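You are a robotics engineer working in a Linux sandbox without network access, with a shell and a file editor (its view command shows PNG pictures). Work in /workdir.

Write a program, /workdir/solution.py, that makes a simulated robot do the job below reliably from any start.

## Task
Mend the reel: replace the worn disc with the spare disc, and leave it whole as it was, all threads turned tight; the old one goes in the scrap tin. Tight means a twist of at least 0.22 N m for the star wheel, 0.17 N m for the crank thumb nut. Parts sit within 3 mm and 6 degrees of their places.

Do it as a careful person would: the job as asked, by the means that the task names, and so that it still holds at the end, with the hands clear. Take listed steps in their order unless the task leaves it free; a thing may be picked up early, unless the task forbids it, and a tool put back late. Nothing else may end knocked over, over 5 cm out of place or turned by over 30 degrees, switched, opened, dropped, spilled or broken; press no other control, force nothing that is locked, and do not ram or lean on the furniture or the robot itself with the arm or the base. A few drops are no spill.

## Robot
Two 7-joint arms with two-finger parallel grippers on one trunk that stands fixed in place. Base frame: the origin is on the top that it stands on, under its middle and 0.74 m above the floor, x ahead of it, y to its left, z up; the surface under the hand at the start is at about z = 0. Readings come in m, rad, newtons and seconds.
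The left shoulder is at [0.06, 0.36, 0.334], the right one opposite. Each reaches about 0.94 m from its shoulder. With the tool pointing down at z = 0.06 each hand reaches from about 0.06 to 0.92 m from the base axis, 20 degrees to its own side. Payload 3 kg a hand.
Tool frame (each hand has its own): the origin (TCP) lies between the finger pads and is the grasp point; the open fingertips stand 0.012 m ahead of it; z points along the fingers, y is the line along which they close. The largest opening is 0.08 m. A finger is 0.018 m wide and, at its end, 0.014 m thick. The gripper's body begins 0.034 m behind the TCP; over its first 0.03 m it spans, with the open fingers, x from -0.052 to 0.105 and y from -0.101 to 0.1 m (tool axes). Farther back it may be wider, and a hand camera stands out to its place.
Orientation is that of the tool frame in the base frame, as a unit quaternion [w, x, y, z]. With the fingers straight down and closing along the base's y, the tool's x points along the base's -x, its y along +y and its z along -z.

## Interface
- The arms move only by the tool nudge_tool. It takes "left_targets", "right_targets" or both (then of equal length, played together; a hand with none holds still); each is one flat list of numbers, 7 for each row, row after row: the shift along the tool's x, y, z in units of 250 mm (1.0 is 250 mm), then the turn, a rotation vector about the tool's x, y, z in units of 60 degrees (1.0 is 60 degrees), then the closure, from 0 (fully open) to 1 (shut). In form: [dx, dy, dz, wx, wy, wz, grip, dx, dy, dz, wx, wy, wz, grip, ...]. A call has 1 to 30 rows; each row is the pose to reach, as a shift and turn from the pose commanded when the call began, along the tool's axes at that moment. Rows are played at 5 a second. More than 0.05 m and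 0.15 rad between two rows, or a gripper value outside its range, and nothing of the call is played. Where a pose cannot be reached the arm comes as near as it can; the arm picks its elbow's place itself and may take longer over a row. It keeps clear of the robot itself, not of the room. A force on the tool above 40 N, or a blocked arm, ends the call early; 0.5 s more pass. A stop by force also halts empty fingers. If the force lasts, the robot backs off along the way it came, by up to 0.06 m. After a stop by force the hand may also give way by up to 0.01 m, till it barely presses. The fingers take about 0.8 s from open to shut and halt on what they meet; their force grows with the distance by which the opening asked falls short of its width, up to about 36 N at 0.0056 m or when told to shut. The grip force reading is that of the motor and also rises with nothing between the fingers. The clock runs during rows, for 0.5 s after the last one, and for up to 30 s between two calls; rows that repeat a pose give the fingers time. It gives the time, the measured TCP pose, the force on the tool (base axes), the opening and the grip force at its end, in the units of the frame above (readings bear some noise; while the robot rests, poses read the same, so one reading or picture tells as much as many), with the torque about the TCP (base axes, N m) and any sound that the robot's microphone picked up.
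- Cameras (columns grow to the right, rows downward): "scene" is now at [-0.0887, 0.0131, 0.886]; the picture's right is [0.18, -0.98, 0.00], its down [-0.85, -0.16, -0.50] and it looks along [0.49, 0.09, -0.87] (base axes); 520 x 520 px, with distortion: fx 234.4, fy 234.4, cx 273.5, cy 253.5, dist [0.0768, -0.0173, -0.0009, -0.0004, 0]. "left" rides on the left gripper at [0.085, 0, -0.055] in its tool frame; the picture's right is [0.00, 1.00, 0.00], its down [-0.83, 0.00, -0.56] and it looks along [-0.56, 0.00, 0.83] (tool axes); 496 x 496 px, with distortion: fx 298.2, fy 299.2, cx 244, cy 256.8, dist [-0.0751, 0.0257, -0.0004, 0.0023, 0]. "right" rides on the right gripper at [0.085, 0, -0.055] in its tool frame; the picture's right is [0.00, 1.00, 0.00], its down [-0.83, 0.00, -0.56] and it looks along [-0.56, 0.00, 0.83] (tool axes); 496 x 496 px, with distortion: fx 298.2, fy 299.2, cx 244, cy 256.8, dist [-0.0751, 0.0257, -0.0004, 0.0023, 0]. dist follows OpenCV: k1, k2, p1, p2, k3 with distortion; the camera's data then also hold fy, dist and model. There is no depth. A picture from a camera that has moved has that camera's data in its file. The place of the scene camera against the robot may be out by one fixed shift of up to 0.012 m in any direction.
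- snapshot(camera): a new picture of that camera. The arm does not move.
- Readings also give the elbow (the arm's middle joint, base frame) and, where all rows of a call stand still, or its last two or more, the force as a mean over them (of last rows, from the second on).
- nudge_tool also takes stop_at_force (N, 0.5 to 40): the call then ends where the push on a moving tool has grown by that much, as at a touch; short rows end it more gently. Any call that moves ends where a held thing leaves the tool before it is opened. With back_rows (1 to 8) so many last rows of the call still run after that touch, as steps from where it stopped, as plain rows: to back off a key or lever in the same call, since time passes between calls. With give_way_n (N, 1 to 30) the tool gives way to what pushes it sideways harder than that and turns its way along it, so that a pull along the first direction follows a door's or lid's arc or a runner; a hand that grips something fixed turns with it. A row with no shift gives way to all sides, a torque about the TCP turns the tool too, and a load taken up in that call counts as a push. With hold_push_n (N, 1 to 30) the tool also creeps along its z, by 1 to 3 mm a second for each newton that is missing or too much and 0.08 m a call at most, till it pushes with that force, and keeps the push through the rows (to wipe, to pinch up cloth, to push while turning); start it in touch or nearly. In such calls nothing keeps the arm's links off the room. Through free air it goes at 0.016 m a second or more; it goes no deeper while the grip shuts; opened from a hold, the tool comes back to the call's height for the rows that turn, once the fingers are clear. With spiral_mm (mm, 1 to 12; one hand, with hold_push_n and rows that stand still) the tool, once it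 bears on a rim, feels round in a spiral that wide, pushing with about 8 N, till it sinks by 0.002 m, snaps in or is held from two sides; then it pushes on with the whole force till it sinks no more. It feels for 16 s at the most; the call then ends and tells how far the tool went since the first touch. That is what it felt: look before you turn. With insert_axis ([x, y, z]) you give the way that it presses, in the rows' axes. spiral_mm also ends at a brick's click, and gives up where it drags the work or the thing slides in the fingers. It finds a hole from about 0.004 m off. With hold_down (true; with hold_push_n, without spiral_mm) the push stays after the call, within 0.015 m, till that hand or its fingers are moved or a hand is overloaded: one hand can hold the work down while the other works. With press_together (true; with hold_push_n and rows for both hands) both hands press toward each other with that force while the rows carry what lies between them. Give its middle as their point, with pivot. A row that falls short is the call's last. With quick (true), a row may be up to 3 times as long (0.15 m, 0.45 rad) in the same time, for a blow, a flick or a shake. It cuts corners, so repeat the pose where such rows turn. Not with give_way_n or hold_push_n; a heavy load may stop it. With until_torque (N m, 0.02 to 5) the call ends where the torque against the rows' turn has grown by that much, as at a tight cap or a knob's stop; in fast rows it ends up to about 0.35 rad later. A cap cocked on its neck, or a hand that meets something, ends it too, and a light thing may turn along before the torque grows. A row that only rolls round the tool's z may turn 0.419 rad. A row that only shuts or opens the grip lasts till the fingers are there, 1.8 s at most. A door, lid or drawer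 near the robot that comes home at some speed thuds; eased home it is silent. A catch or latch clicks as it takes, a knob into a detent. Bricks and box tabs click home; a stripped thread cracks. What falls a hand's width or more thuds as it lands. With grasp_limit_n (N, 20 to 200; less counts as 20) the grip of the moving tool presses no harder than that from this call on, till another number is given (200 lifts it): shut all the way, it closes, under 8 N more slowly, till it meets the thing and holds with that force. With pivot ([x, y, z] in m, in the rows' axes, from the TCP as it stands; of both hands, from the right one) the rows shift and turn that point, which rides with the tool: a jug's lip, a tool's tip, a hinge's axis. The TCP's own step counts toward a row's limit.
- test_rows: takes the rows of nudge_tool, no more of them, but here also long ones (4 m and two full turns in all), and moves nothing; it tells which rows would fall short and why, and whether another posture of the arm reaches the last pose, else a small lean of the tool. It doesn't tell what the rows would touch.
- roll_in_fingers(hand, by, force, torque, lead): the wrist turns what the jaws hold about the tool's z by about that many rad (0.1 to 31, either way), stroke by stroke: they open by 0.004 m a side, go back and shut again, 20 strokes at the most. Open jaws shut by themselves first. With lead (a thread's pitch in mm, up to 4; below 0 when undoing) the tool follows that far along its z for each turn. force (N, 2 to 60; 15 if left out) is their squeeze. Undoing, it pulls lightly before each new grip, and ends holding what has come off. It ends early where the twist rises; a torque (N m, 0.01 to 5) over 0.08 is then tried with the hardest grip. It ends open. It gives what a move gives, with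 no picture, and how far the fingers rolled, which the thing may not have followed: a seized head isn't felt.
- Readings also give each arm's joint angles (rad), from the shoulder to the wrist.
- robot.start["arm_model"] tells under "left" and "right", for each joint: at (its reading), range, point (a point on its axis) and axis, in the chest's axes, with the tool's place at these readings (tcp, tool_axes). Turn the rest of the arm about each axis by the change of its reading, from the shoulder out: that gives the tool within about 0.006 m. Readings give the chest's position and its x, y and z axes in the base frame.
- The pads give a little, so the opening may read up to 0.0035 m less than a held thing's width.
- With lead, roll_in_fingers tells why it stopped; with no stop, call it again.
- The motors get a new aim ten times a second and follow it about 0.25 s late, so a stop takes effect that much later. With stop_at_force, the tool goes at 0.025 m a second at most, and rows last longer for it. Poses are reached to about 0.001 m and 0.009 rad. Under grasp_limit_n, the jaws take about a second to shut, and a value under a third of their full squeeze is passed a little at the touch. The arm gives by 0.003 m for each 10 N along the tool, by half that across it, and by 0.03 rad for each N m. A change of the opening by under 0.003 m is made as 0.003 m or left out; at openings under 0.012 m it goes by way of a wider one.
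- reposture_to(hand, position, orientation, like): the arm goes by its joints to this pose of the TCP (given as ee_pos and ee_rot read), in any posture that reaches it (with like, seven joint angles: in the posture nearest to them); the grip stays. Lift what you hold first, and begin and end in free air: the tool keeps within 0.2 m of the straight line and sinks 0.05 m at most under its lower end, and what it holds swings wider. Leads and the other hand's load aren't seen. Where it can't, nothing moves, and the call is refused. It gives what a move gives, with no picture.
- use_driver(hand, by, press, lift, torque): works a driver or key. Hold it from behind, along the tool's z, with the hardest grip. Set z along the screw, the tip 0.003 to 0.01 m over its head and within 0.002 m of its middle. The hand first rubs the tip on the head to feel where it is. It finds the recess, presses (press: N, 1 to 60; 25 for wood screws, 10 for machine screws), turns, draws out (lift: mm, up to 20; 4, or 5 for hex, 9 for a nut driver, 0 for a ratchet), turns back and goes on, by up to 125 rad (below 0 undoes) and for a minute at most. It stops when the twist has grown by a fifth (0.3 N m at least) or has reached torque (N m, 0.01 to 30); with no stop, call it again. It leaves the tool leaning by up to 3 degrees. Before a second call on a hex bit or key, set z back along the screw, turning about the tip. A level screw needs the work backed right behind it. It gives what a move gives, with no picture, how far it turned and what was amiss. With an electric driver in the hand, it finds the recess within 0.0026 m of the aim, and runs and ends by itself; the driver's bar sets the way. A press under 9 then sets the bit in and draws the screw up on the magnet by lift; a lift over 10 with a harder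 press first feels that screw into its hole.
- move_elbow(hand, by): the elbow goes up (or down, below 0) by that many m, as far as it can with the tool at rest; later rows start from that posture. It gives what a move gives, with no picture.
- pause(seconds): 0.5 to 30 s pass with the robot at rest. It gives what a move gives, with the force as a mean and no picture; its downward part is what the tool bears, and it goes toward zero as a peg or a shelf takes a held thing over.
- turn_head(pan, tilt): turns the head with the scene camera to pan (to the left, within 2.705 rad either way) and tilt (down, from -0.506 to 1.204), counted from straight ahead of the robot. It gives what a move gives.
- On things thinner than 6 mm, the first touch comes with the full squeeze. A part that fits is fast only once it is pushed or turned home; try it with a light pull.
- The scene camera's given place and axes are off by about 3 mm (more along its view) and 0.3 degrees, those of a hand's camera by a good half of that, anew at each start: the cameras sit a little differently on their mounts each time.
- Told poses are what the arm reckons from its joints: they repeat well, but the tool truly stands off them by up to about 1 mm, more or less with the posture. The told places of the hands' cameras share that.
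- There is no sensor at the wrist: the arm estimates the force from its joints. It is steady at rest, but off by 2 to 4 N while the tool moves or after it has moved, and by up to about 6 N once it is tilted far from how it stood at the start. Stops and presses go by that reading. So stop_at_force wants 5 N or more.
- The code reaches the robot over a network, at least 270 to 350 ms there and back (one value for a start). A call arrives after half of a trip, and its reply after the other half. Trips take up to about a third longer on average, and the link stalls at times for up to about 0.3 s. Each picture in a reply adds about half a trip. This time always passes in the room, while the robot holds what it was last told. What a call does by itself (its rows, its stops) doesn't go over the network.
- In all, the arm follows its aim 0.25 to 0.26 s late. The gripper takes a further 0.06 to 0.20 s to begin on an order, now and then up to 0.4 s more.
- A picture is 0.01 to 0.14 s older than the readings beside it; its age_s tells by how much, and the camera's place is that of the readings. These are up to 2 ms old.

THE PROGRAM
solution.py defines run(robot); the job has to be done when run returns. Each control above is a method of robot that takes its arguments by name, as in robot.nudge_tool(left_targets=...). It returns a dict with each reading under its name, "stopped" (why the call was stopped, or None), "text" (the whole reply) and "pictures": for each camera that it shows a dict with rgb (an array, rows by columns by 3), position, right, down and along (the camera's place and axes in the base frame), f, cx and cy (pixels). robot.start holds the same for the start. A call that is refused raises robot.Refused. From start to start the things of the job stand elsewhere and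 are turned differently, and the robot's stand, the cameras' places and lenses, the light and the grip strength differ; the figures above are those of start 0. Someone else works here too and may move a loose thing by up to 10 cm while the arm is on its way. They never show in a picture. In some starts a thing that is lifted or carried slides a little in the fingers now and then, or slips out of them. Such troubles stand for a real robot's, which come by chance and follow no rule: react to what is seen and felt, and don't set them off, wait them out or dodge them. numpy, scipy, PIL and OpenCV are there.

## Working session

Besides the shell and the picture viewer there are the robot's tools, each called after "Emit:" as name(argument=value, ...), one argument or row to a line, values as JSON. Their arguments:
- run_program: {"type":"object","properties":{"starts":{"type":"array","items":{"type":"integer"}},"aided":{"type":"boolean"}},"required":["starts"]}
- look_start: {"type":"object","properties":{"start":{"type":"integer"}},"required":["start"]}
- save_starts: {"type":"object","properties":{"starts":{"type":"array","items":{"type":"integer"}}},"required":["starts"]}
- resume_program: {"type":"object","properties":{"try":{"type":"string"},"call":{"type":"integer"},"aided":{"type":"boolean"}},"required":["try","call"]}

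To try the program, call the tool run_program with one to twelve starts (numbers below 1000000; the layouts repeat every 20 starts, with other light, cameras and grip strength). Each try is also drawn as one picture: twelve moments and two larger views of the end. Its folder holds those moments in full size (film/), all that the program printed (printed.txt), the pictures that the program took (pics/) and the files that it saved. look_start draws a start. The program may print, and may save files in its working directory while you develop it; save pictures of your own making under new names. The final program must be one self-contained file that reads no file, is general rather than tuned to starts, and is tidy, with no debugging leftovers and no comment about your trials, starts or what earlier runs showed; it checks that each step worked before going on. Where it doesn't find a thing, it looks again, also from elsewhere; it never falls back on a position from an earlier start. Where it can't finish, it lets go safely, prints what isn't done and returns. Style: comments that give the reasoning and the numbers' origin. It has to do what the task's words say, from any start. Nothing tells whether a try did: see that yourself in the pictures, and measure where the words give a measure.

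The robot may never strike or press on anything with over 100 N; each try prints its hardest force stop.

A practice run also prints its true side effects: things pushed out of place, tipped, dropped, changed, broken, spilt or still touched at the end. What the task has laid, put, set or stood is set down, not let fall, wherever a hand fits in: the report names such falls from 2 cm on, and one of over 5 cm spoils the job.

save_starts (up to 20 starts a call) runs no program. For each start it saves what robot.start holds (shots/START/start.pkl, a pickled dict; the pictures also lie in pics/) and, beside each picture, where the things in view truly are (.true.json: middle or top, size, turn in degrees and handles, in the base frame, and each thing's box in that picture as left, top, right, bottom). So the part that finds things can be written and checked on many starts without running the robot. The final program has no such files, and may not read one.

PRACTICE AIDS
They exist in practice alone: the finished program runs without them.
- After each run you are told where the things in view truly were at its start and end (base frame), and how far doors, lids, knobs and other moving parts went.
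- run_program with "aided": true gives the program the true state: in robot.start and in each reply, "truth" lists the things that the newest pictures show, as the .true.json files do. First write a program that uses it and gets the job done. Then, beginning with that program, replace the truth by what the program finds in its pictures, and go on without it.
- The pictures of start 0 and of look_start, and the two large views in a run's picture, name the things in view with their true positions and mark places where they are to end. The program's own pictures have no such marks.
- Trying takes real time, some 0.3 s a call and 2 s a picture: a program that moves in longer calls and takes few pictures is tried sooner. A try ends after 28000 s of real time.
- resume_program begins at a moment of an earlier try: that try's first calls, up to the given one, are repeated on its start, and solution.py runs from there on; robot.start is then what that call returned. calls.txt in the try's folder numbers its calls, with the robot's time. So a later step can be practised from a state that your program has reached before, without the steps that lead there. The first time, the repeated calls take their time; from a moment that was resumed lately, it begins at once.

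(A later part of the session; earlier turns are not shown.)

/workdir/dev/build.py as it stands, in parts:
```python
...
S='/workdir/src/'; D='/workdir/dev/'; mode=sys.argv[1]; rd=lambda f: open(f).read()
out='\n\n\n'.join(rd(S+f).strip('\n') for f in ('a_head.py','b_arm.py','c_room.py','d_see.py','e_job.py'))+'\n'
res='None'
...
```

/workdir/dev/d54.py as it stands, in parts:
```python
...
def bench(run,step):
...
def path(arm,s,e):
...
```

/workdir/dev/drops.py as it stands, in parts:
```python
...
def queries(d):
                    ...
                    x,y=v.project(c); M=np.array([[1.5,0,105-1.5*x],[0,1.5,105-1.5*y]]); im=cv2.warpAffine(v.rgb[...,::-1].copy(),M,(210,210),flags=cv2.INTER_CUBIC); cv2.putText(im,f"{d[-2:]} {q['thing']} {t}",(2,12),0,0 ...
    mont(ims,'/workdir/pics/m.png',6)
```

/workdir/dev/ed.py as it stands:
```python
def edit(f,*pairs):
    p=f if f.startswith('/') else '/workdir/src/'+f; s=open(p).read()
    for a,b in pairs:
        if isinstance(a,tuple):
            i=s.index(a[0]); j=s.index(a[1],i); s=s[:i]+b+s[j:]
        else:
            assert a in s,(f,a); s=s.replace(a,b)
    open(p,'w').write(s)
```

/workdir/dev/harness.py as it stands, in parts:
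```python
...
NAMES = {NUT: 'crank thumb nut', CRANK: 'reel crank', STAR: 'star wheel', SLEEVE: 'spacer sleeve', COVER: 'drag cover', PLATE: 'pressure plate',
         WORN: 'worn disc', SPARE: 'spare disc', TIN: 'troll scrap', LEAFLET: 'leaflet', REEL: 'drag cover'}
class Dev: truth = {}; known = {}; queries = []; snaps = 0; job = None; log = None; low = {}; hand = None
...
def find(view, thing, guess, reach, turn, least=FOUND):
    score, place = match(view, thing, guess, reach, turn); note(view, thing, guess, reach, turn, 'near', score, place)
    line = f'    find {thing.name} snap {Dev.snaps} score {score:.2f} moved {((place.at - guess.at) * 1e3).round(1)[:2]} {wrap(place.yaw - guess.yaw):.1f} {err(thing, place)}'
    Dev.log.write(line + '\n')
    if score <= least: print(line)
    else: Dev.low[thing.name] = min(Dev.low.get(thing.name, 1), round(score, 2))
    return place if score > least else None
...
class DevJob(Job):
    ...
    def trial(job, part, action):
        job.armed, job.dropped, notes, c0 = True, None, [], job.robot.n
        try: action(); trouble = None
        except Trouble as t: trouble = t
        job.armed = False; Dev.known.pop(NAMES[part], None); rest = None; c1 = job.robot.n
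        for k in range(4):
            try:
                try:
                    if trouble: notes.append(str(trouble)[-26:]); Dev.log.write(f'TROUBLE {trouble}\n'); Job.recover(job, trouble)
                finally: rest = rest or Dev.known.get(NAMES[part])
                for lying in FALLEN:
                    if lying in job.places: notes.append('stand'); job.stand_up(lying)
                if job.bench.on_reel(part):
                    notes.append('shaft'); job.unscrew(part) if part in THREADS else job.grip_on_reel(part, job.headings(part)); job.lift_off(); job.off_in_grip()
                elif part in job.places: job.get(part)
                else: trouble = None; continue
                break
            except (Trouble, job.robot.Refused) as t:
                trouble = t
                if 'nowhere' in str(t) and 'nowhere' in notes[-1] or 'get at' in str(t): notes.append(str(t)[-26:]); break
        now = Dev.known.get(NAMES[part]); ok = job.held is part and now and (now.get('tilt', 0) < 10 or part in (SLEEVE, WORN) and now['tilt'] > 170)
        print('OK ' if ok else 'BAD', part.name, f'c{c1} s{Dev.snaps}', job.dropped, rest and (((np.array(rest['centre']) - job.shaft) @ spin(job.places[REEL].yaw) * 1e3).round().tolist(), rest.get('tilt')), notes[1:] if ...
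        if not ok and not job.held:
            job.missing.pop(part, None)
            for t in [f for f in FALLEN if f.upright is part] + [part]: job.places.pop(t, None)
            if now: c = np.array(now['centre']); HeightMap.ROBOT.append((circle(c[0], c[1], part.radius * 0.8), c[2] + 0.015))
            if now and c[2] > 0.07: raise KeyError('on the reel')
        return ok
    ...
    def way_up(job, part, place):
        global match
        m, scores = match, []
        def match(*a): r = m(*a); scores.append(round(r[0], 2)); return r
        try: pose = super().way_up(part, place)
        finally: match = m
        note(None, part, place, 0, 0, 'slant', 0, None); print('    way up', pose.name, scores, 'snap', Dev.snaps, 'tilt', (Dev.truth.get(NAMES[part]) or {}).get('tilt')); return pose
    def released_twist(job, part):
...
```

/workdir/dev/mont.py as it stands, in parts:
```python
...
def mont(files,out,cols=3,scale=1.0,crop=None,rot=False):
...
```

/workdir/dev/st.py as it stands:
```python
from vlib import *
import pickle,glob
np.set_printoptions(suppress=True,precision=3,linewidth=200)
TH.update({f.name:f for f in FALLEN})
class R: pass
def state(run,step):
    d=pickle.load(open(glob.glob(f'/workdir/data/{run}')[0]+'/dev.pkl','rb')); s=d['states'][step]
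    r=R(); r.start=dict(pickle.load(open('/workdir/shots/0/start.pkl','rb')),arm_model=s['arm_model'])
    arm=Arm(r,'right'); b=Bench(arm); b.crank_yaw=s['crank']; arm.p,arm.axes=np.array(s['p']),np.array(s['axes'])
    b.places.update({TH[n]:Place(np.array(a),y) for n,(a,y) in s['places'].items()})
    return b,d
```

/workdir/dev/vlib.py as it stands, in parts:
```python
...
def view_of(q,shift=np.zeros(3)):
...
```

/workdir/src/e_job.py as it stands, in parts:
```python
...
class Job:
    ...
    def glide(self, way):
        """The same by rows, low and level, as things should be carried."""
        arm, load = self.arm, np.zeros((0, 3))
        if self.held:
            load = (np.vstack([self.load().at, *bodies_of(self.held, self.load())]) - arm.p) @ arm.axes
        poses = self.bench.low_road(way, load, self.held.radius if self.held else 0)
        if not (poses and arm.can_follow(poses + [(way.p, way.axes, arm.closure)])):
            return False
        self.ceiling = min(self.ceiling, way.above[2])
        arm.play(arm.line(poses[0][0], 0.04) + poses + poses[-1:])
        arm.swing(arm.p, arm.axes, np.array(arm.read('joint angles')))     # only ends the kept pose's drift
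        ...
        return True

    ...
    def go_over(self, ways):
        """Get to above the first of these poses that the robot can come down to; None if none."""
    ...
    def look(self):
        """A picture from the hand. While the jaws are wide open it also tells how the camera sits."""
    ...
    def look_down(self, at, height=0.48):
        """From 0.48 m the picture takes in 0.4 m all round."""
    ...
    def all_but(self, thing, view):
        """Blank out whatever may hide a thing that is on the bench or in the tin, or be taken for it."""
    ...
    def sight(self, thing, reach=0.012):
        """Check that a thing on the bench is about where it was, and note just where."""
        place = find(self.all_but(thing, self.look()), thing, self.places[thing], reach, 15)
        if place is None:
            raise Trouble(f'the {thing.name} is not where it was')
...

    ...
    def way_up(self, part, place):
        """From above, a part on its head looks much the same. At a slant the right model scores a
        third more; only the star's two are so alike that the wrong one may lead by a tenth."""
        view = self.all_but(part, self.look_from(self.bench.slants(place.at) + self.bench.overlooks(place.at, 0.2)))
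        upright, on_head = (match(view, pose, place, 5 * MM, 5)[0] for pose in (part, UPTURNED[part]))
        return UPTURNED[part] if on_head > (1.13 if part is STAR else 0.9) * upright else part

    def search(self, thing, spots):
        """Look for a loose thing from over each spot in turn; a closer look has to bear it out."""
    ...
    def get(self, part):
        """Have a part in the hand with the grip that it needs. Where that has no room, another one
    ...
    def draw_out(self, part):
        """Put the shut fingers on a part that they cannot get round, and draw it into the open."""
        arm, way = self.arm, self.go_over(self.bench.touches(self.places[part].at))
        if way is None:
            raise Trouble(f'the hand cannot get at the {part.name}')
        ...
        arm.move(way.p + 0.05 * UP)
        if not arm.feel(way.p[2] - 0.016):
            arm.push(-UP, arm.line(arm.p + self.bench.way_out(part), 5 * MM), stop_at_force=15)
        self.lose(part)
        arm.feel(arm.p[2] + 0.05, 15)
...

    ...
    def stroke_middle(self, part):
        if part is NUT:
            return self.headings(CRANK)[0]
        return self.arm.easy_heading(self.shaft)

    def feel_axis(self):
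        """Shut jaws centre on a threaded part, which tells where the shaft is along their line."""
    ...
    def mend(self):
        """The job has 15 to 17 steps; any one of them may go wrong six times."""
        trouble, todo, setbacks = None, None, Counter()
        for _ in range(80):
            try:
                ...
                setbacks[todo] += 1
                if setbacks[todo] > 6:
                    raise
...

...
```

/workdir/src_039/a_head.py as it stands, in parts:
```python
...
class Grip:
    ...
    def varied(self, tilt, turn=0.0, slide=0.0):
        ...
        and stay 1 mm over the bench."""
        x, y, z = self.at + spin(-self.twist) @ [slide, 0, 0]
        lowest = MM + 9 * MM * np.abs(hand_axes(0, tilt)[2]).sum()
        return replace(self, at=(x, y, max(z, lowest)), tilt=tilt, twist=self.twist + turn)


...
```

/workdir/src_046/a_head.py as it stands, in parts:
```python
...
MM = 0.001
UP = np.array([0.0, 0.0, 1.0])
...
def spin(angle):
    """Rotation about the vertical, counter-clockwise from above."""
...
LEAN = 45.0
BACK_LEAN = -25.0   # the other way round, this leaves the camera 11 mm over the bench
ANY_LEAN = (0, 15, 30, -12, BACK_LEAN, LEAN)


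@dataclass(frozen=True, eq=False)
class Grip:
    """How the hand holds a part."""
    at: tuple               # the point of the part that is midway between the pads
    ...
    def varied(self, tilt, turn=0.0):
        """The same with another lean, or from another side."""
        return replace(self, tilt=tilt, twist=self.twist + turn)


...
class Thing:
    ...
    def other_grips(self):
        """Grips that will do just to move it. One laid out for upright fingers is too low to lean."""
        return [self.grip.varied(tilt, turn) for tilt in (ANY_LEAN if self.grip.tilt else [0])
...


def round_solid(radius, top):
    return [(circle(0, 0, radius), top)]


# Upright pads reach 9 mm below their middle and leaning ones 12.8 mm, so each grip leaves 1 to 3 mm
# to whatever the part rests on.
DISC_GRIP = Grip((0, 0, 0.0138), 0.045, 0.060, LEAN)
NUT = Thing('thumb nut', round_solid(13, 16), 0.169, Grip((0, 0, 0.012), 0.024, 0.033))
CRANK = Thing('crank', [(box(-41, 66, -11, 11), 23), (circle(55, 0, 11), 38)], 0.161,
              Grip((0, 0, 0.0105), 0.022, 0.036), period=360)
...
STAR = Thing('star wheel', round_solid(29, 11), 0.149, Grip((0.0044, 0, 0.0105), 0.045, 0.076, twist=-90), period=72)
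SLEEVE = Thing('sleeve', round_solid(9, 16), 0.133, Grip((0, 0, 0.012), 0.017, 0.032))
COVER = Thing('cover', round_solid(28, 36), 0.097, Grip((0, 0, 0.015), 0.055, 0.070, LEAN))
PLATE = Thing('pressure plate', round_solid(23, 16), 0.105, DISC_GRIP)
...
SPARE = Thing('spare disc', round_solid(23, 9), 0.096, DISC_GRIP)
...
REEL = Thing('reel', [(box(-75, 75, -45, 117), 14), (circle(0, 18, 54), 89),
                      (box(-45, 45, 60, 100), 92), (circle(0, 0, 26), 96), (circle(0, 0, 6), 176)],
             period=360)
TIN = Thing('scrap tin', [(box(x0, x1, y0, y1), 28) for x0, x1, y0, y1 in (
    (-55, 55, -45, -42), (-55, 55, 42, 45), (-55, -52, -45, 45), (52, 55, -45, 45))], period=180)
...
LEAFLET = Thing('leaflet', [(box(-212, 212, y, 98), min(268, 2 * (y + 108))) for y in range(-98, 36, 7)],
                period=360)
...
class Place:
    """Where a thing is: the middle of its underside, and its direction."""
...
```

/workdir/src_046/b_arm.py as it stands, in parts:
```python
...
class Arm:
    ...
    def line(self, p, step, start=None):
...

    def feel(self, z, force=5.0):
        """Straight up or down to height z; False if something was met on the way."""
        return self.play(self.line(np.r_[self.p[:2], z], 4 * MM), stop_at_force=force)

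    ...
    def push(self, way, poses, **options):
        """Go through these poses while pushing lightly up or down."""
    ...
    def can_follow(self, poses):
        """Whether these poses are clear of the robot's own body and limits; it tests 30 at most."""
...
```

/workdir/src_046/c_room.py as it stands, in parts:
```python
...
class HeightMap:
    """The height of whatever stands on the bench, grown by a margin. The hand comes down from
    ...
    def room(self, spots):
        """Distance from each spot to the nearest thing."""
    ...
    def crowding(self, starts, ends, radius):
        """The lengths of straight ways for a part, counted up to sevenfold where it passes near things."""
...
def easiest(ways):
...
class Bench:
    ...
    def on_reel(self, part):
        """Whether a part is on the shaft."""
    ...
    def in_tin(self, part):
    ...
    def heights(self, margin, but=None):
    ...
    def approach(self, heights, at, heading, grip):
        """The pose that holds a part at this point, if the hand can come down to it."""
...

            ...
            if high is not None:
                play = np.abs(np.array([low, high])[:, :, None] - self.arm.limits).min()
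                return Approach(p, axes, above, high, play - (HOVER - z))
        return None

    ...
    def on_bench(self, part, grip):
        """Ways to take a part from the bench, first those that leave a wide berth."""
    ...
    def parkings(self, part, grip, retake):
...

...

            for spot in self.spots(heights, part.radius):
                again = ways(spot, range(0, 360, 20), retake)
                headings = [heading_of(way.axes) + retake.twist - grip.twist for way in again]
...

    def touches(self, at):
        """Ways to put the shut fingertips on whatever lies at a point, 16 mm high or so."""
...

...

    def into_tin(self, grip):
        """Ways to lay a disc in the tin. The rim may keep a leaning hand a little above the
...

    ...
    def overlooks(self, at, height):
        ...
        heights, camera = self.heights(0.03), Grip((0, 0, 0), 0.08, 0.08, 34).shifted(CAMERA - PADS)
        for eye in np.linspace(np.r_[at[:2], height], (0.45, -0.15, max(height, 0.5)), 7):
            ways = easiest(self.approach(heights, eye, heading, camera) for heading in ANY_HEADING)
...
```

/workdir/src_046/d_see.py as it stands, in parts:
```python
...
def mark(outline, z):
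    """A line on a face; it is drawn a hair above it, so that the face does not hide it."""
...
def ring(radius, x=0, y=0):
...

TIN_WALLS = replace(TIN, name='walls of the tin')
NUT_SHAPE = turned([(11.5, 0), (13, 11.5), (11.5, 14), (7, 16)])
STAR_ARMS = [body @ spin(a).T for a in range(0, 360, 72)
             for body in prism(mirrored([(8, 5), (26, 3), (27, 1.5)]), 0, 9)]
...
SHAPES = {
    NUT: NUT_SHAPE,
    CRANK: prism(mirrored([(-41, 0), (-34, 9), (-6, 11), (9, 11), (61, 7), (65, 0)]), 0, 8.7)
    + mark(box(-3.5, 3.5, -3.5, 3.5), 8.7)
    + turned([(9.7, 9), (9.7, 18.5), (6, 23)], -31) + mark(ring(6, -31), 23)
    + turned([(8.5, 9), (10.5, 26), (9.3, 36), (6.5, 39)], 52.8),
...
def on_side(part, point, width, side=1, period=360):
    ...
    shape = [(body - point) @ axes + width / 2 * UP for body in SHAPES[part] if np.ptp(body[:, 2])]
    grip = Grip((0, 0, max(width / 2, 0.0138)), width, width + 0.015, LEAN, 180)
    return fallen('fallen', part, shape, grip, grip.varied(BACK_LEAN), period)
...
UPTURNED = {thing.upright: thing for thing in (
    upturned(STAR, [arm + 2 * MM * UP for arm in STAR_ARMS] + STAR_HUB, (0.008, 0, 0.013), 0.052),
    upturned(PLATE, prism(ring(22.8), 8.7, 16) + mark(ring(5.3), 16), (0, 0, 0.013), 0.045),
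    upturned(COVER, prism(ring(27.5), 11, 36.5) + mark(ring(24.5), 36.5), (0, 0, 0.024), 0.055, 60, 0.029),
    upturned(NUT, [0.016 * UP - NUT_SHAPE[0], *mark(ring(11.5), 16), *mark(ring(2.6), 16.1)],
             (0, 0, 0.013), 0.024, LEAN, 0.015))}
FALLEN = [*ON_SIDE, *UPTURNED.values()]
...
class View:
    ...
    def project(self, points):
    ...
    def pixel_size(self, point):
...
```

```bash
cd /workdir && tr() { awk -v a=$2 -v b=$3 '$1+0>=a && $1+0<=b {p=1} $1+0>b {p=0} p' data/048_start$1/trace.txt | grep -v "test_rows every\|snapshot\|look_from\|find s[cp]" | cut -c1-200; echo; }; grep -n "REFUSED nudge" data/048_start146/trace.txt; grep -B22 -A3 -m1 "REFUSED nudge" data/048_start146/trace.txt | cut -c1-220; grep -h -B2 -A1 "force limit\|40 N\|stopped by force" data/048_start15[06]/trace.txt | cut -c1-260 | head -20
cd dev; cat > d66.py <<'E'
from drops import *
ims=[]
for d in sorted(glob.glob('/workdir/data/04[578]_*')):
    for q in queries(d):
        if q['kind']=='slant' and q['part'] is NUT and q['t']:
            v=view_of(q,q['shift']); c=np.array(q['t']['centre']); k=0.0005/0.00064*3*v.pixel_size(c)/0.0005
            x,y=v.project(c); M=np.array([[k,0,90-k*x],[0,k,90-k*y]]); im=cv2.warpAffine((255*(v.rgb[...,::-1]/255.)**0.6).astype(np.uint8),M,(180,180),flags=cv2.INTER_CUBIC)
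            r=[match(v,t,Place(*q['guess']),0.005,5)[0] for t in (NUT,UPTURNED[NUT])]
            cv2.putText(im,f"{d[-3:]} {q['t'].get('tilt')} {r[0]:.2f} {r[1]:.2f}",(2,12),0,0.42,(0,255,255),1); ims.append(im)
mont(ims,'/workdir/pics/m.png',7)
E
python d66.py
```

```text
1010:REFUSED nudge_tool row 2 steps farther than a row can; nothing moved
1051:REFUSED nudge_tool row 2 steps farther than a row can; nothing moved
    likeliest sleeve snap 135 z 0.20 [[0.77], [0.19]] [0.05 0.27] err [0.5 0.2 0. ] -0.0 tilt 0
808 t1735 go_over/swing/rise/move p 459.3 -135.4 340.4 h 180.1 F 0.7 1.5 -3.8 Tz -0.21 w 58.3 ff 0.1 q 0.40 0.07 0.01 1.94 0.22 1.69 0.37  
REFUSED reposture_to it found no way there; nothing moved
809 t1738 pick_up/go_over/swing/swing/swing p 406.5 -203.7 109.4 h 151.7 F -0.9 4.0 -5.5 Tz -0.01 w 58.3 ff 0.0 q 1.31 0.63 -0.93 2.18 0.45 1.48 0.68  
REFUSED reposture_to it found no way there; nothing moved
810 t1740 go_over/swing/swing/swing/swing p 439.7 -234.6 165.4 h 123.1 F -1.5 0.9 -5.5 Tz -0.14 w 58.3 ff 0.0 q 1.81 0.91 -1.44 2.29 0.56 1.38 0.82  
REFUSED reposture_to it found no way there; nothing moved
811 t1742 go_over/swing/rise/move p 439.2 -234.5 340.4 h 123.3 F -1.2 1.6 -4.1 Tz -0.19 w 58.3 ff 0.0 q 1.98 0.83 -1.82 2.13 0.33 1.72 0.80  
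812 t1746 pick_up/go_over/swing/unwind/swing p 439.2 -234.7 339.7 h 123.4 F -1.5 -0.2 -3.2 Tz -0.17 w 58.3 ff 0.0 q 0.49 -0.10 -0.06 2.13 -0.21 1.67 1.42  
REFUSED reposture_to it found no way there; nothing moved
813 t1749 pick_up/go_over/swing/swing/swing p 390.1 -246.8 140.5 h 109.5 F -2.3 2.7 -5.5 Tz -0.08 w 58.3 ff 0.1 q 1.39 0.55 -1.00 2.24 0.23 1.51 1.27  
REFUSED reposture_to it found no way there; nothing moved
814 t1752 go_over/swing/swing/swing/swing p 427.1 -247.9 187.0 h 99.5 F -1.3 1.3 -4.5 Tz -0.15 w 58.3 ff 0.1 q 1.83 0.85 -1.47 2.30 0.43 1.43 1.21  
REFUSED reposture_to it found no way there; nothing moved
815 t1754 go_over/swing/rise/move p 426.8 -248.4 340.5 h 99.5 F 0.2 2.3 -3.5 Tz -0.25 w 58.3 ff 0.1 q 2.00 0.81 -1.81 2.15 0.24 1.73 1.15  
816 t1758 pick_up/go_over/swing/unwind/swing p 427.2 -248.4 340.3 h 99.2 F -0.6 0.9 -4.5 Tz -0.12 w 58.3 ff 0.0 q 0.47 -0.10 -0.03 2.15 -0.25 1.73 1.77  
REFUSED reposture_to it found no way there; nothing moved
817 t1760 pick_up/go_over/swing/swing/swing p 388.2 -248.8 154.9 h 87.0 F -0.6 2.1 -2.5 Tz -0.12 w 58.3 ff 0.0 q 1.33 0.49 -0.95 2.23 0.15 1.56 1.57  
REFUSED reposture_to it found no way there; nothing moved
818 t1763 go_over/swing/swing/swing/swing p 423.3 -248.1 192.0 h 85.5 F -1.1 1.6 -4.6 Tz -0.1 w 58.3 ff 0.0 q 1.80 0.80 -1.44 2.27 0.36 1.47 1.46  
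REFUSED reposture_to it found no way there; nothing moved
819 pick_up/go_over/glide/glide/can_follow test_rows every row is in reach
REFUSED nudge_tool row 2 steps farther than a row can; nothing moved
TROUBLE row 2 steps farther than a row can; nothing moved
820 t1768 trial/recover/get_clear/feel p 423.0 -248.0 251.8 h 85.4 F -2.0 1.6 -5.0 Tz -0.17 w 58.3 ff 0.0  
821 t1770 go_over/swing/rise/move p 423.0 -248.1 339.9 h 85.4 F -1.5 1.9 -5.5 Tz -0.08 w 58.3 ff 0.1 q 1.98 0.74 -1.77 2.12 0.19 1.77 1.41  
252 t499 get/pick_up/draw_out/jaws p 293.3 77.6 339.6 h 200.2 F -0.2 -0.3 -1.3 Tz 0.03 w 0.0 ff 31.1  
253 t501 get/pick_up/draw_out/move p 293.0 77.5 80.9 h 200.2 F -0.9 -0.2 -0.1 Tz -0.1 w 0.0 ff 30.8  
254 t505 get/pick_up/draw_out/feel p 293.4 78.0 31.1 h 200.1 F 0.3 -0.5 -0.6 Tz 0.13 w 0.3 ff 0.2 ol passed its limit at 40 N (the readings are from after the stop); the commanded pose is now the measured one 
255 t508 go_over/swing/rise/move p 293.1 77.6 339.8 h 200.0 F 0.1 -0.5 -0.4 Tz -0.21 w 0.0 ff 0.0 q 1.66 -0.32 -0.49 2.44 -0.68 0.79 1.26  
--
407 t927 get/pick_up/draw_out/jaws p 468.8 -151.1 340.0 h 200.0 F 1.5 -0.2 -0.7 Tz 0.06 w 0.0 ff 31.0  
408 t929 get/pick_up/draw_out/move p 468.7 -151.0 80.8 h 200.0 F -0.2 -0.7 0.5 Tz 0.06 w 0.0 ff 31.0  
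409 t934 get/pick_up/draw_out/feel p 468.8 -151.5 20.3 h 200.0 F 1.9 -0.6 -0.5 Tz 0.15 w 0.0 ff 0.2 ol passed its limit at 40 N (the readings are from after the stop); the commanded pose is now the measured one 
410 t936 go_over/swing/rise/move p 468.9 -151.6 339.9 h 200.0 F 1.9 -0.7 -0.5 Tz -0.02 w 0.0 ff 0.0 q 0.43 -0.27 0.04 2.35 0.01 1.06 0.11  
```

View /workdir/pics/m.png

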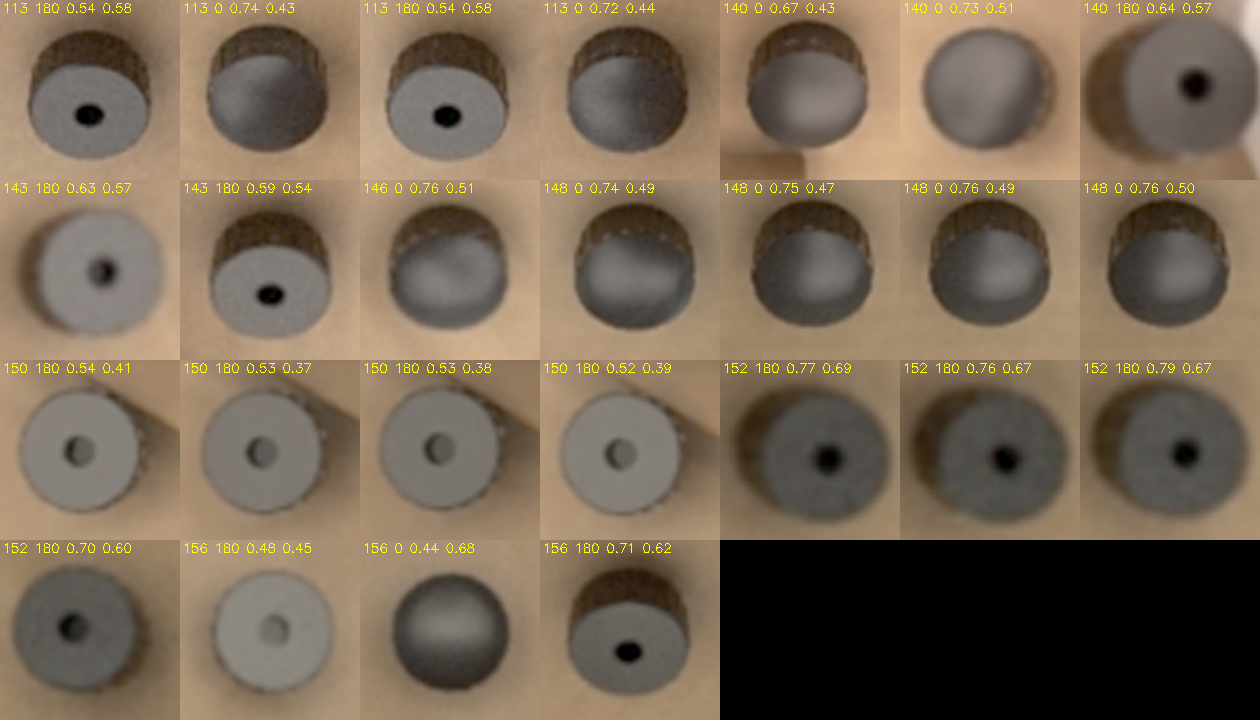

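```bash
cd /workdir/dev && python - <<'E'
from ed import edit
edit('d_see.py',
("""TIN_WALLS = replace(TIN, name='walls of the tin')
""","""TIN_WALLS = replace(TIN, name='walls of the tin')
NUT_BORE = replace(NUT, name='bore of the upturned nut')
"""),
("""    NUT: NUT_SHAPE,
""","""    NUT: NUT_SHAPE,
    NUT_BORE: mark(ring(2.7), 16.1),
"""),
("*mark(ring(2.6), 16.1)]","*SHAPES[NUT_BORE]]"))
E
cat > d67.py <<'E'
from drops import *
R={}
for d in sorted(glob.glob('/workdir/data/04[0578]_*')):
    for q in queries(d):
        if q['kind'] in ('slant','any') and q['part'] is NUT and q['t'] and q['t'].get('tilt') in (0,180) and (q['guess'] or q['found']):
            v=view_of(q,q['shift']); 
            R.setdefault((q['kind'],q['t']['tilt']),[]).append(round(match(v,NUT_BORE,Place(*(q['guess'] or q['found'])),0.004,5)[0],2))
for k in sorted(R): print(k,sorted(R[k]))
E
python d67.py
cat > d68.py <<'E'
from d65 import *
import re
# where injected and real drops came to rest, in the reel's frame
for f in sorted(glob.glob('/workdir/data/0[34]*/printed.txt')):
    for l in open(f):
        m=re.match(r'(OK |BAD) (.*?) c\d+ s\d+ \[(.*?)\] \(\[(.*?)\], (\w+)\)',l)
        if m:
            a=np.array(m[3].split(),float); b=np.array(m[4].split(','),float)
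            if np.hypot(*a[:2])<75: print(f[14:26],m[1],m[2],a,b,m[5])
E
python d68.py; grep -h SLIP /workdir/data/0[234]*/printed.txt | wc -l
```

```text
('any', 0) [0.13, 0.13, 0.14, 0.16, 0.16, 0.16, 0.2, 0.21, 0.21, 0.23, 0.23, 0.23, 0.24, 0.24, 0.24, 0.25, 0.25, 0.26, 0.26, 0.33]
('any', 180) [0.42, 0.44, 0.49, 0.51, 0.53, 0.53, 0.54, 0.55, 0.56, 0.57, 0.58, 0.61, 0.61, 0.62, 0.63, 0.64, 0.64, 0.64, 0.66, 0.67, 0.68, 0.7, 0.7, 0.71, 0.72, 0.73, 0.73, 0.76, 0.76, 0.76]
('slant', 0) [0.12, 0.23, 0.25, 0.25, 0.27, 0.29, 0.29, 0.3, 0.32, 0.33]
('slant', 180) [0.54, 0.55, 0.55, 0.56, 0.57, 0.64, 0.67, 0.71, 0.71, 0.72, 0.77, 0.78, 0.83, 0.84, 0.85]
039_start100 BAD thumb nut [-29. -26. 213.] [  34. -187.   12.] 84
039_start101 BAD thumb nut [-17. -34. 213.] [ -18. -211.   12.] 90
039_start101 BAD worn disc [-22. -33. 206.] [  39. -183.    5.] 0
048_start140 BAD thumb nut [-12. -55. 212.] [-163. -270.    8.] 180
048_start140 OK  crank [ 35.  17. 203.] [183. -19.  11.] 94
048_start140 OK  sleeve [ 50.  24. 202.] [149.  41.   8.] 90
048_start140 OK  cover [ 46.  34. 207.] [317. 125.  27.] 90
048_start140 OK  worn disc [ 10. -38. 206.] [  12. -219.    5.] 180
048_start141 OK  thumb nut [  0.  -0. 213.] [  0.  -0. 182.] 0
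048_start141 BAD thumb nut [ -9.  -2. 213.] [ 35.  -5. 180.] 122
048_start146 OK  thumb nut [  0.  -0. 213.] [ -0.   0. 182.] 0
048_start146 OK  crank [-16. -51. 203.] [ -67. -197.   11.] 94
048_start146 OK  pressure plate [ -6. -17. 205.] [-111. -168.    8.] 180
048_start150 BAD cover [ 42.  36. 207.] [ 366. -205.   27.] 90
048_start150 BAD pressure plate [ 34.  29. 206.] [35. 28. 98.] 0
048_start152 OK  crank [ 32.  19. 204.] [151. -35.  11.] 94
048_start152 OK  star wheel [  0. -19. 204.] [103. -88.   6.] 180
048_start156 BAD cover [ 36. -16. 207.] [ 145. -208.   18.] 180
048_start156 BAD pressure plate [ 47. -31. 206.] [ 137. -142.    8.] 180
22
```

```bash
cd /workdir && grep -H "left the tool\|the tool before\|is no longer" data/0[234]*/trace.txt | cut -c6-140 | head -5; for f in data/0[234]*/printed.txt; do grep SLIP $f | while read a n rest; do echo "$(dirname $f | cut -c6-) $rest $(grep -m1 "^$n t" $(dirname $f)/trace.txt | awk '{print $3}')"; done; done
cd dev; cat > d69.py <<'E'
from d65 import *
import sys,time
from multiprocessing import Pool
cv2.setNumThreads(1)
runs=sorted(glob.glob('/workdir/data/040_*'))
POSES=[NUT,CRANK,STAR,SLEEVE,COVER,PLATE,SPARE,*FALLEN]
def f(k):
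    rng=np.random.default_rng(k); b,d=state(os.path.basename(runs[k%12]),int(rng.integers(1,6))); out=[]
    b.places.pop(SPARE)
    for i,pose in enumerate(POSES):
        keep=dict(b.places); b.places.pop(pose.upright or pose,None); bare=b.heights(0)
        while 1:
            at=b.places[REEL].at+spin(rng.uniform(0,360))[:,0]*rng.uniform(0.06,0.28)
            if bare.room(at)>min(pose.radius,0.035) and at[0]>0.08: break
        b.places[pose]=Place(at,rng.uniform(0,360)); t=time.time()
        n=next((j for j,g in enumerate([pose.grip,*pose.other_grips()]) if any(b.on_bench(pose,g))),-1)
        if n<0 and not any(b.touches(at)): n=-2
        out.append((i,n,*at[:2],*b.places[REEL].at[:2],time.time()-t)); b.places.clear(); b.places.update(keep)
    return out
R=np.array(sum(Pool(2).map(f,range(int(sys.argv[1]))),[]))
for i,p in enumerate(POSES): r=R[R[:,0]==i]; print(f'{p.name:26s} direct {np.mean(r[:,1]==0):.2f} other {np.mean(r[:,1]>0):.2f} drag {np.mean(r[:,1]==-1):.2f} none {np.mean(r[:,1]==-2):.2f} t {r[:,-1].max():.1f}')
print('all',[np.mean(c).round(2) for c in (R[:,1]>=0,R[:,1]==-1,R[:,1]==-2)]); print(R[R[:,1]==-2][:30,2:6].round(2).tolist())
E
time python d69.py 36
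```

```text
029_start29/trace.txt:154 t286 remove/lift_off/feel p 302.3 149.7 203.8 h -89.8 F 0.9 0.7 0.3 Tz -0.14 w 0.0 ff 33.5 stopped in row 8 (
031_start41/trace.txt:358 t794 go_to_reel/go_over/rise/move p 540.6 -303.4 185.3 h 129.6 F -1.0 1.3 -0.1 Tz -0.11 w 0.0 ff 14.2 q -0.10
031_start41/trace.txt:649 t1341 look_down/look_from/go_over/swing/swing p 347.4 7.8 385.6 h 226.8 F -1.5 2.0 -0.9 Tz 0.28 w 0.0 ff 24.2
033_start42/trace.txt:165 t335 remove/set_down/move p 700.3 -220.4 130.6 h 240.1 F 0.2 0.6 0.6 Tz -0.04 w 0.0 ff 28.2 stopped in row 7 
033_start49/trace.txt:163 t323 remove/set_down/go_over/swing/swing p 423.0 19.0 345.0 h 214.6 F 3.0 0.8 2.2 Tz -0.06 w 0.0 ff 27.3 q 0.
033_start42 [ 0.7   -0.22   0.131] nudge_tool remove/set_down/move
033_start49 [0.423 0.019 0.345] reposture_to remove/set_down/go_over/swing/swing
033_start51 [ 0.508 -0.035  0.34 ] reposture_to remove/set_down/go_over/swing/swing
033_start59 [ 0.471 -0.199  0.054] nudge_tool fit/get/pick_up/move
033_start65 [ 0.54  -0.301  0.34 ] nudge_tool go_to_reel/go_over/rise/move
037_start98 [ 0.35  -0.028  0.181] nudge_tool set_down/set_down/go_over/carry
039_start101 [ 0.551 -0.094  0.343] reposture_to remove/set_down/go_over/swing/swing
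039_start101 [ 0.551 -0.002  0.327] nudge_tool go_over/swing/rise/move
040_start107 [ 0.445 -0.166  0.058] nudge_tool set_down/go_over/glide/glide
040_start115 [ 0.518 -0.167  0.06 ] nudge_tool go_to_reel/go_over/glide/glide
040_start116 [ 0.58  -0.24   0.048] nudge_tool remove/set_down/lower/feel
040_start116 [0.305 0.15  0.167] nudge_tool remove/lift_off/feel
040_start117 [ 0.46  -0.14   0.029] nudge_tool remove/set_down/lower/feel
040_start117 [0.549 0.004 0.204] nudge_tool remove/lift_off/feel
040_start117 [ 0.378 -0.072  0.061] nudge_tool set_down/go_over/glide/glide
045_start113 [ 0.634 -0.267  0.067] nudge_tool stand_up/go_over/glide/glide
047_start113 [ 0.342 -0.338  0.094] nudge_tool stand_up/go_over/glide/glide
047_start113 [ 0.456 -0.25   0.06 ] nudge_tool stand_up/go_over/glide/glide
048_start146 [ 0.52  -0.34   0.064] nudge_tool stand_up/go_over/glide/glide
048_start148 [ 0.412 -0.219  0.064] nudge_tool set_down/go_over/glide/glide
048_start148 [ 0.401 -0.142  0.056] nudge_tool stand_up/get/pick_up/move
048_start152 [ 0.538 -0.033  0.055] nudge_tool trial/get/pick_up/move
thumb nut                  direct 0.42 other 0.00 drag 0.39 none 0.19 t 14.0
crank                      direct 0.33 other 0.00 drag 0.58 none 0.08 t 2.5
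star wheel                 direct 0.44 other 0.03 drag 0.33 none 0.19 t 7.5
sleeve                     direct 0.39 other 0.00 drag 0.42 none 0.19 t 4.6
cover                      direct 0.67 other 0.19 drag 0.08 none 0.06 t 3.4
pressure plate             direct 0.50 other 0.19 drag 0.08 none 0.22 t 9.4
spare disc                 direct 0.72 other 0.17 drag 0.00 none 0.11 t 3.8
fallen sleeve              direct 0.17 other 0.33 drag 0.36 none 0.14 t 1.3
fallen thumb nut           direct 0.14 other 0.39 drag 0.31 none 0.17 t 1.6
fallen cover               direct 0.08 other 0.44 drag 0.31 none 0.17 t 4.3
fallen crank               direct 0.25 other 0.28 drag 0.44 none 0.03 t 3.6
fallen crank               direct 0.14 other 0.39 drag 0.39 none 0.08 t 3.2
upturned star wheel        direct 0.36 other 0.42 drag 0.19 none 0.03 t 1.9
upturned pressure plate    direct 0.58 other 0.25 drag 0.06 none 0.11 t 4.4
upturned cover             direct 0.75 other 0.19 drag 0.00 none 0.06 t 1.7
upturned thumb nut         direct 0.67 other 0.22 drag 0.03 none 0.08 t 2.3
all [np.float64(0.63), np.float64(0.25), np.float64(0.12)]
[[0.14, 0.21, 0.35, 0.1], [0.5, 0.23, 0.35, 0.1], [0.23, 0.38, 0.3, 0.15], [0.22, 0.21, 0.3, 0.15], [0.09, 0.19, 0.3, 0.15], [0.09, 0.01, 0.3, 0.15], [0.15, 0.2, 0.35, 0.1], [0.47, 0.42, 0.35, 0.2], [0.08, 0.2, 0.35, 0.2], [0.22, 0.23, 0.35, 0.2], [0.4, 0.47, 0.35, 0.2], [0.25, 0.3, 0.35, 0.2], [0.25, 0.28, 0.35, 0.2], [0.24, 0.32, 0.35, 0.2], [0.52, 0.1, 0.35, 0.1], [0.19, 0.25, 0.35, 0.1], [0.65, 0.12, 0.55, 0.0], [0.59, 0.14, 0.55, 0.0], [0.18, 0.25, 0.3, 0.15], [0.2, 0.2, 0.3, 0.15], [0.39, 0.26, 0.3, 0.15], [0.19, 0.24, 0.3, 0.15], [0.12, 0.21, 0.3, 0.15], [0.39, 0.25, 0.3, 0.15], [0.2, 0.27, 0.3, 0.15], [0.2, 0.26, 0.3, 0.15], [0.25, 0.26, 0.3, 0.15], [0.51, 0.19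, 0.55, 0.0], [0.2, 0.23, 0.3, 0.05], [0.5, 0.34, 0.35, 0.1]]
real	3m36.937s
user	6m27.451s
sys	0m4.257s
```

```bash
cd /workdir/dev && python - <<'E'
from ed import edit
edit('a_head.py',
(('''        """Grips that will do just to move it.''','\n\n\ndef round_solid'),'''        """Grips that will do just to move it. The crank's knob would be in the way of a leaning palm."""
        turns = {0: [0], 180: [0, 90]}.get(self.period, [0, 180])
        return [self.grip.varied(tilt, turn) for tilt in ([0] if self is CRANK else ANY_LEAN) for turn in turns]'''),
('''        return replace(self, tilt=tilt, twist=self.twist + turn)
''','''        x, y, z = self.at
        return replace(self, at=(x, y, max(z, LEANING_PADS) if tilt else z), tilt=tilt, twist=self.twist + turn)
'''),
('''ANY_LEAN = (0, 15, 30, -12, BACK_LEAN, LEAN)
''','''ANY_LEAN = (0, 15, 30, -12, BACK_LEAN, LEAN)
# Upright pads reach 9 mm below their middle and leaning ones 12.8 mm. Each grip leaves 1 to 3 mm to
# whatever the part rests on.
LEANING_PADS = 0.0138
MID_REACH = np.array([0.45, -0.15, 0.0])    # where the right hand can turn and lean most freely
'''),
('''# Upright pads reach 9 mm below their middle and leaning ones 12.8 mm, so each grip leaves 1 to 3 mm
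# to whatever the part rests on.
DISC_GRIP = Grip((0, 0, 0.0138),''','''DISC_GRIP = Grip((0, 0, LEANING_PADS),'''))
edit('b_arm.py',
('''    def feel(self, z, force=5.0):''','''    def feel(self, z, force=5.0, step=4 * MM):'''),
('''z], 4 * MM), stop_at_force=force)''','''z], step), stop_at_force=force)'''))
edit('c_room.py',
('''                play = np.abs(np.array([low, high])[:, :, None] - self.arm.limits).min()
''','''                # With the upper arm wound past a quarter turn the elbow hangs, so that is a limit too.
                play = min(np.abs(np.array([low, high])[:, :, None] - self.arm.limits).min(), 1.7 - abs(high[2]))
'''),
('''            for spot in self.spots(heights, part.radius):
                again''','''            spots = self.spots(heights, part.radius)
            if part.upright:    # it may roll, and the hand has to come from both sides
                spots.sort(key=lambda spot: np.linalg.norm(spot - MID_REACH) - 3 * min(heights.room(spot), 0.1))
            for spot in spots:
                again'''),
(('    def touches(self, at):','    def into_tin'),'''    def tall_things(self):
        return HeightMap({t: place for t, place in self.places.items() if t in (REEL, LEAFLET) or self.on_reel(t)},
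                         3 * MM)

    def way_out(self, part):
        """Up to 60 mm of the shortest free way for a part to the tin's middle if it is in there, or else
        to where it has 40 mm of room all round and the palm's half width to anything tall."""
        at, bare, tall = self.places[part].at, self.heights(0, but=part), self.tall_things()
        spots = [spot for spot in self.spots(bare, part.radius + 0.02)
                 if tall.room(spot) > 0.1 and np.linalg.norm(spot - at) > 0.03]
        spots = np.array([self.places[TIN].at] if self.in_tin(part) else spots or [MID_REACH])
        shift = (spots[bare.crowding(at, spots, 0).argmin()] - at) * [1, 1, 0]
        return shift * min(1, 0.06 / (np.linalg.norm(shift) + 1e-9))

    def touches(self, at, shift):
        """Ways to put the shut fingertips on whatever lies at a point, 16 mm high or so, and shift it."""
        tall = self.tall_things()
        for tilt in ANY_LEAN:
            tips = Grip((0, 0, 0.028), 0, 0, tilt)
            yield from easiest(self.approach(tall, at + shift, heading, tips) and self.approach(tall, at, heading, tips)
                               for heading in range(0, 360, 10))

'''),
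('''(0.45, -0.15, max(height, 0.5)), 7)''','''MID_REACH + max(height, 0.5) * UP, 7)'''))
edit('d_see.py',("max(width / 2, 0.0138)","max(width / 2, LEANING_PADS)"))
edit('e_job.py',
('''        if not (poses and arm.can_follow(poses + [(way.p, way.axes, arm.closure)])):
            return False
''','''        # A swing that was broken off may have left the hand leaning sideways, where no road begins.
        if not (poses and np.allclose(poses[0][1], arm.axes, atol=0.08)
                and arm.can_follow(poses + [(way.p, way.axes, arm.closure)])):
            return False
'''),
('''        place = find(self.all_but(thing, self.look()), thing, self.places[thing], reach, 15)
''','''        view, guess = self.look(), self.places[thing]
        # To a low camera, what is blanked out may stand behind the thing rather than before it.
        place = find(self.all_but(thing, view), thing, guess, reach, 15) or find(view, thing, guess, reach, 15, 0.35)
'''),
('''        """From above, a part on its head looks much the same. At a slant the right model scores a
        third more; only the star's two are so alike that the wrong one may lead by a tenth."""
''','''        """From above, a part on its head looks much the same. At a slant the right model scores a
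        third more, though the star's wrong one may lead by a tenth; the nut is told by its bore."""
'''),
('''        upright, on_head = (match(view, pose, place, 5 * MM, 5)[0] for pose in (part, UPTURNED[part]))
        return UPTURNED[part] if on_head > (1.13 if part is STAR else 0.9) * upright else part
''','''        if part is NUT:
            return UPTURNED[part] if find(view, NUT_BORE, place, 4 * MM, 0, 0.43) else part
        upright, on_head = (match(view, pose, place, 5 * MM, 5)[0] for pose in (part, UPTURNED[part]))
        return UPTURNED[part] if on_head > 1.17 * upright else part
'''),
('''        arm, way = self.arm, self.go_over(self.bench.touches(self.places[part].at))
''','''        arm, shift = self.arm, self.bench.way_out(part)
        way = self.go_over(self.bench.touches(self.places[part].at, shift))
'''),
('''        if not arm.feel(way.p[2] - 0.016):
            arm.push(-UP, arm.line(arm.p + self.bench.way_out(part), 5 * MM), stop_at_force=15)
''','''        if not arm.feel(way.p[2] - 0.016, step=1.5 * MM):
            arm.push(-UP, arm.line(arm.p + shift, 3 * MM), stop_at_force=15)
'''),
("any one of them may go wrong six times","any one of them may go wrong nine times"),("setbacks[todo] > 6","setbacks[todo] > 9"),("for _ in range(80):","for _ in range(100):"))
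edit('/workdir/dev/harness.py',("for k in range(4):\n            try:","for k in range(7):\n            try:"),
("now = Dev.known.get(NAMES[part]); ok =","job.held and job.look_down(MID_REACH, 0.3) and 0 if NAMES[part] not in Dev.truth else 0; now = Dev.known.get(NAMES[part]); ok ="))
E
python build.py final; python lint.py; time python d69.py 24; python - <<'E'
import re,glob,numpy as np
Q=[]
for f in glob.glob('/workdir/data/040_*/trace.txt'):
    for l in open(f):
        m=re.search(r'swing/swing p .* q (\S+) (\S+) (\S+)',l)
        if m and 'glide' not in l: Q.append(float(m[3]))
print(np.percentile(Q,[0,1,5,50,95,99,100]))
E
```

```text
[-0.31   -0.155  -0.0525  0.03    0.1825  0.33    0.47  ]multiprocessing.pool.RemoteTraceback: 
"""
Traceback (most recent call last):
  File "/workdir/dev/d69.py", line 17, in f
    if n<0 and not any(b.touches(at)): n=-2
                       ~~~~~~~~~^^^^
TypeError: Bench.touches() missing 1 required positional argument: 'shift'
"""

The above exception was the direct cause of the following exception:

Traceback (most recent call last):
  File "/workdir/dev/d69.py", line 20, in <module>
    R=np.array(sum(Pool(2).map(f,range(int(sys.argv[1]))),[]))
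                   ~~~~~~~~~~~^^^^^^^^^^^^^^^^^^^^^^^^^^^
TypeError: Bench.touches() missing 1 required positional argument: 'shift'

real	0m9.743s
user	0m16.743s
sys	0m0.275s
```

```bash
cd /workdir/dev && python - <<'E'
from ed import edit
edit('/workdir/dev/harness.py',("job.held and job.look_down(MID_REACH, 0.3) and 0 if NAMES[part] not in Dev.truth else 0; now","now"))
edit('/workdir/dev/d69.py',("b.touches(at)","b.touches(at,b.way_out(pose))"))
E
time python d69.py 30
```

```text
thumb nut                  direct 0.43 other 0.23 drag 0.10 none 0.23 t 10.6
crank                      direct 0.40 other 0.00 drag 0.47 none 0.13 t 5.8
star wheel                 direct 0.43 other 0.30 drag 0.03 none 0.23 t 2.1
sleeve                     direct 0.40 other 0.37 drag 0.03 none 0.20 t 3.2
cover                      direct 0.67 other 0.20 drag 0.03 none 0.10 t 3.3
pressure plate             direct 0.50 other 0.20 drag 0.07 none 0.23 t 9.0
spare disc                 direct 0.73 other 0.17 drag 0.00 none 0.10 t 3.0
fallen sleeve              direct 0.10 other 0.53 drag 0.23 none 0.13 t 4.0
fallen thumb nut           direct 0.17 other 0.37 drag 0.17 none 0.30 t 4.3
fallen cover               direct 0.10 other 0.40 drag 0.23 none 0.27 t 5.1
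fallen crank               direct 0.23 other 0.30 drag 0.23 none 0.23 t 4.5
fallen crank               direct 0.17 other 0.37 drag 0.30 none 0.17 t 3.3
upturned star wheel        direct 0.30 other 0.47 drag 0.17 none 0.07 t 3.8
upturned pressure plate    direct 0.60 other 0.23 drag 0.07 none 0.10 t 3.6
upturned cover             direct 0.80 other 0.13 drag 0.00 none 0.07 t 1.6
upturned thumb nut         direct 0.67 other 0.23 drag 0.00 none 0.10 t 2.6
all [np.float64(0.7), np.float64(0.13), np.float64(0.17)]
[[0.14, 0.21, 0.35, 0.1], [0.5, 0.23, 0.35, 0.1], [0.23, 0.38, 0.3, 0.15], [0.22, 0.21, 0.3, 0.15], [0.09, 0.19, 0.3, 0.15], [0.09, 0.01, 0.3, 0.15], [0.15, 0.2, 0.35, 0.1], [0.48, 0.27, 0.35, 0.1], [0.47, 0.42, 0.35, 0.2], [0.44, 0.37, 0.35, 0.2], [0.47, 0.33, 0.35, 0.2], [0.08, 0.2, 0.35, 0.2], [0.22, 0.23, 0.35, 0.2], [0.4, 0.47, 0.35, 0.2], [0.25, 0.3, 0.35, 0.2], [0.25, 0.28, 0.35, 0.2], [0.24, 0.32, 0.35, 0.2], [0.52, 0.1, 0.35, 0.1], [0.19, 0.25, 0.35, 0.1], [0.65, 0.12, 0.55, 0.0], [0.59, 0.14, 0.55, 0.0], [0.18, 0.25, 0.3, 0.15], [0.31, 0.27, 0.3, 0.15], [0.2, 0.2, 0.3, 0.15], [0.39, 0.26, 0.3, 0.15], [0.19, 0.24, 0.3, 0.15], [0.12, 0.21, 0.3, 0.15], [0.39, 0.25, 0.3, 0.15], [0.2, 0.27, 0.3, 0.15], [0.28, 0.31, 0.3, 0.15]]
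real	3m27.363s
user	6m15.418s
sys	0m3.614s
```

```bash
cd /workdir/dev && python - <<'E'
from ed import edit
edit('/workdir/dev/harness.py',("    if score <= least: print(line)","    if score <= least: 'stats' in TOPPLE or print(line)"),
("print('    way up',","print(file=Dev.log, *('    way up',"),(".get('tilt')); return pose",".get('tilt'))); return pose"))
E
TOPPLE=stats python build.py dev; python lint.py
```

```text
undefined experiment in mend
attr? __dict__ 1835
```

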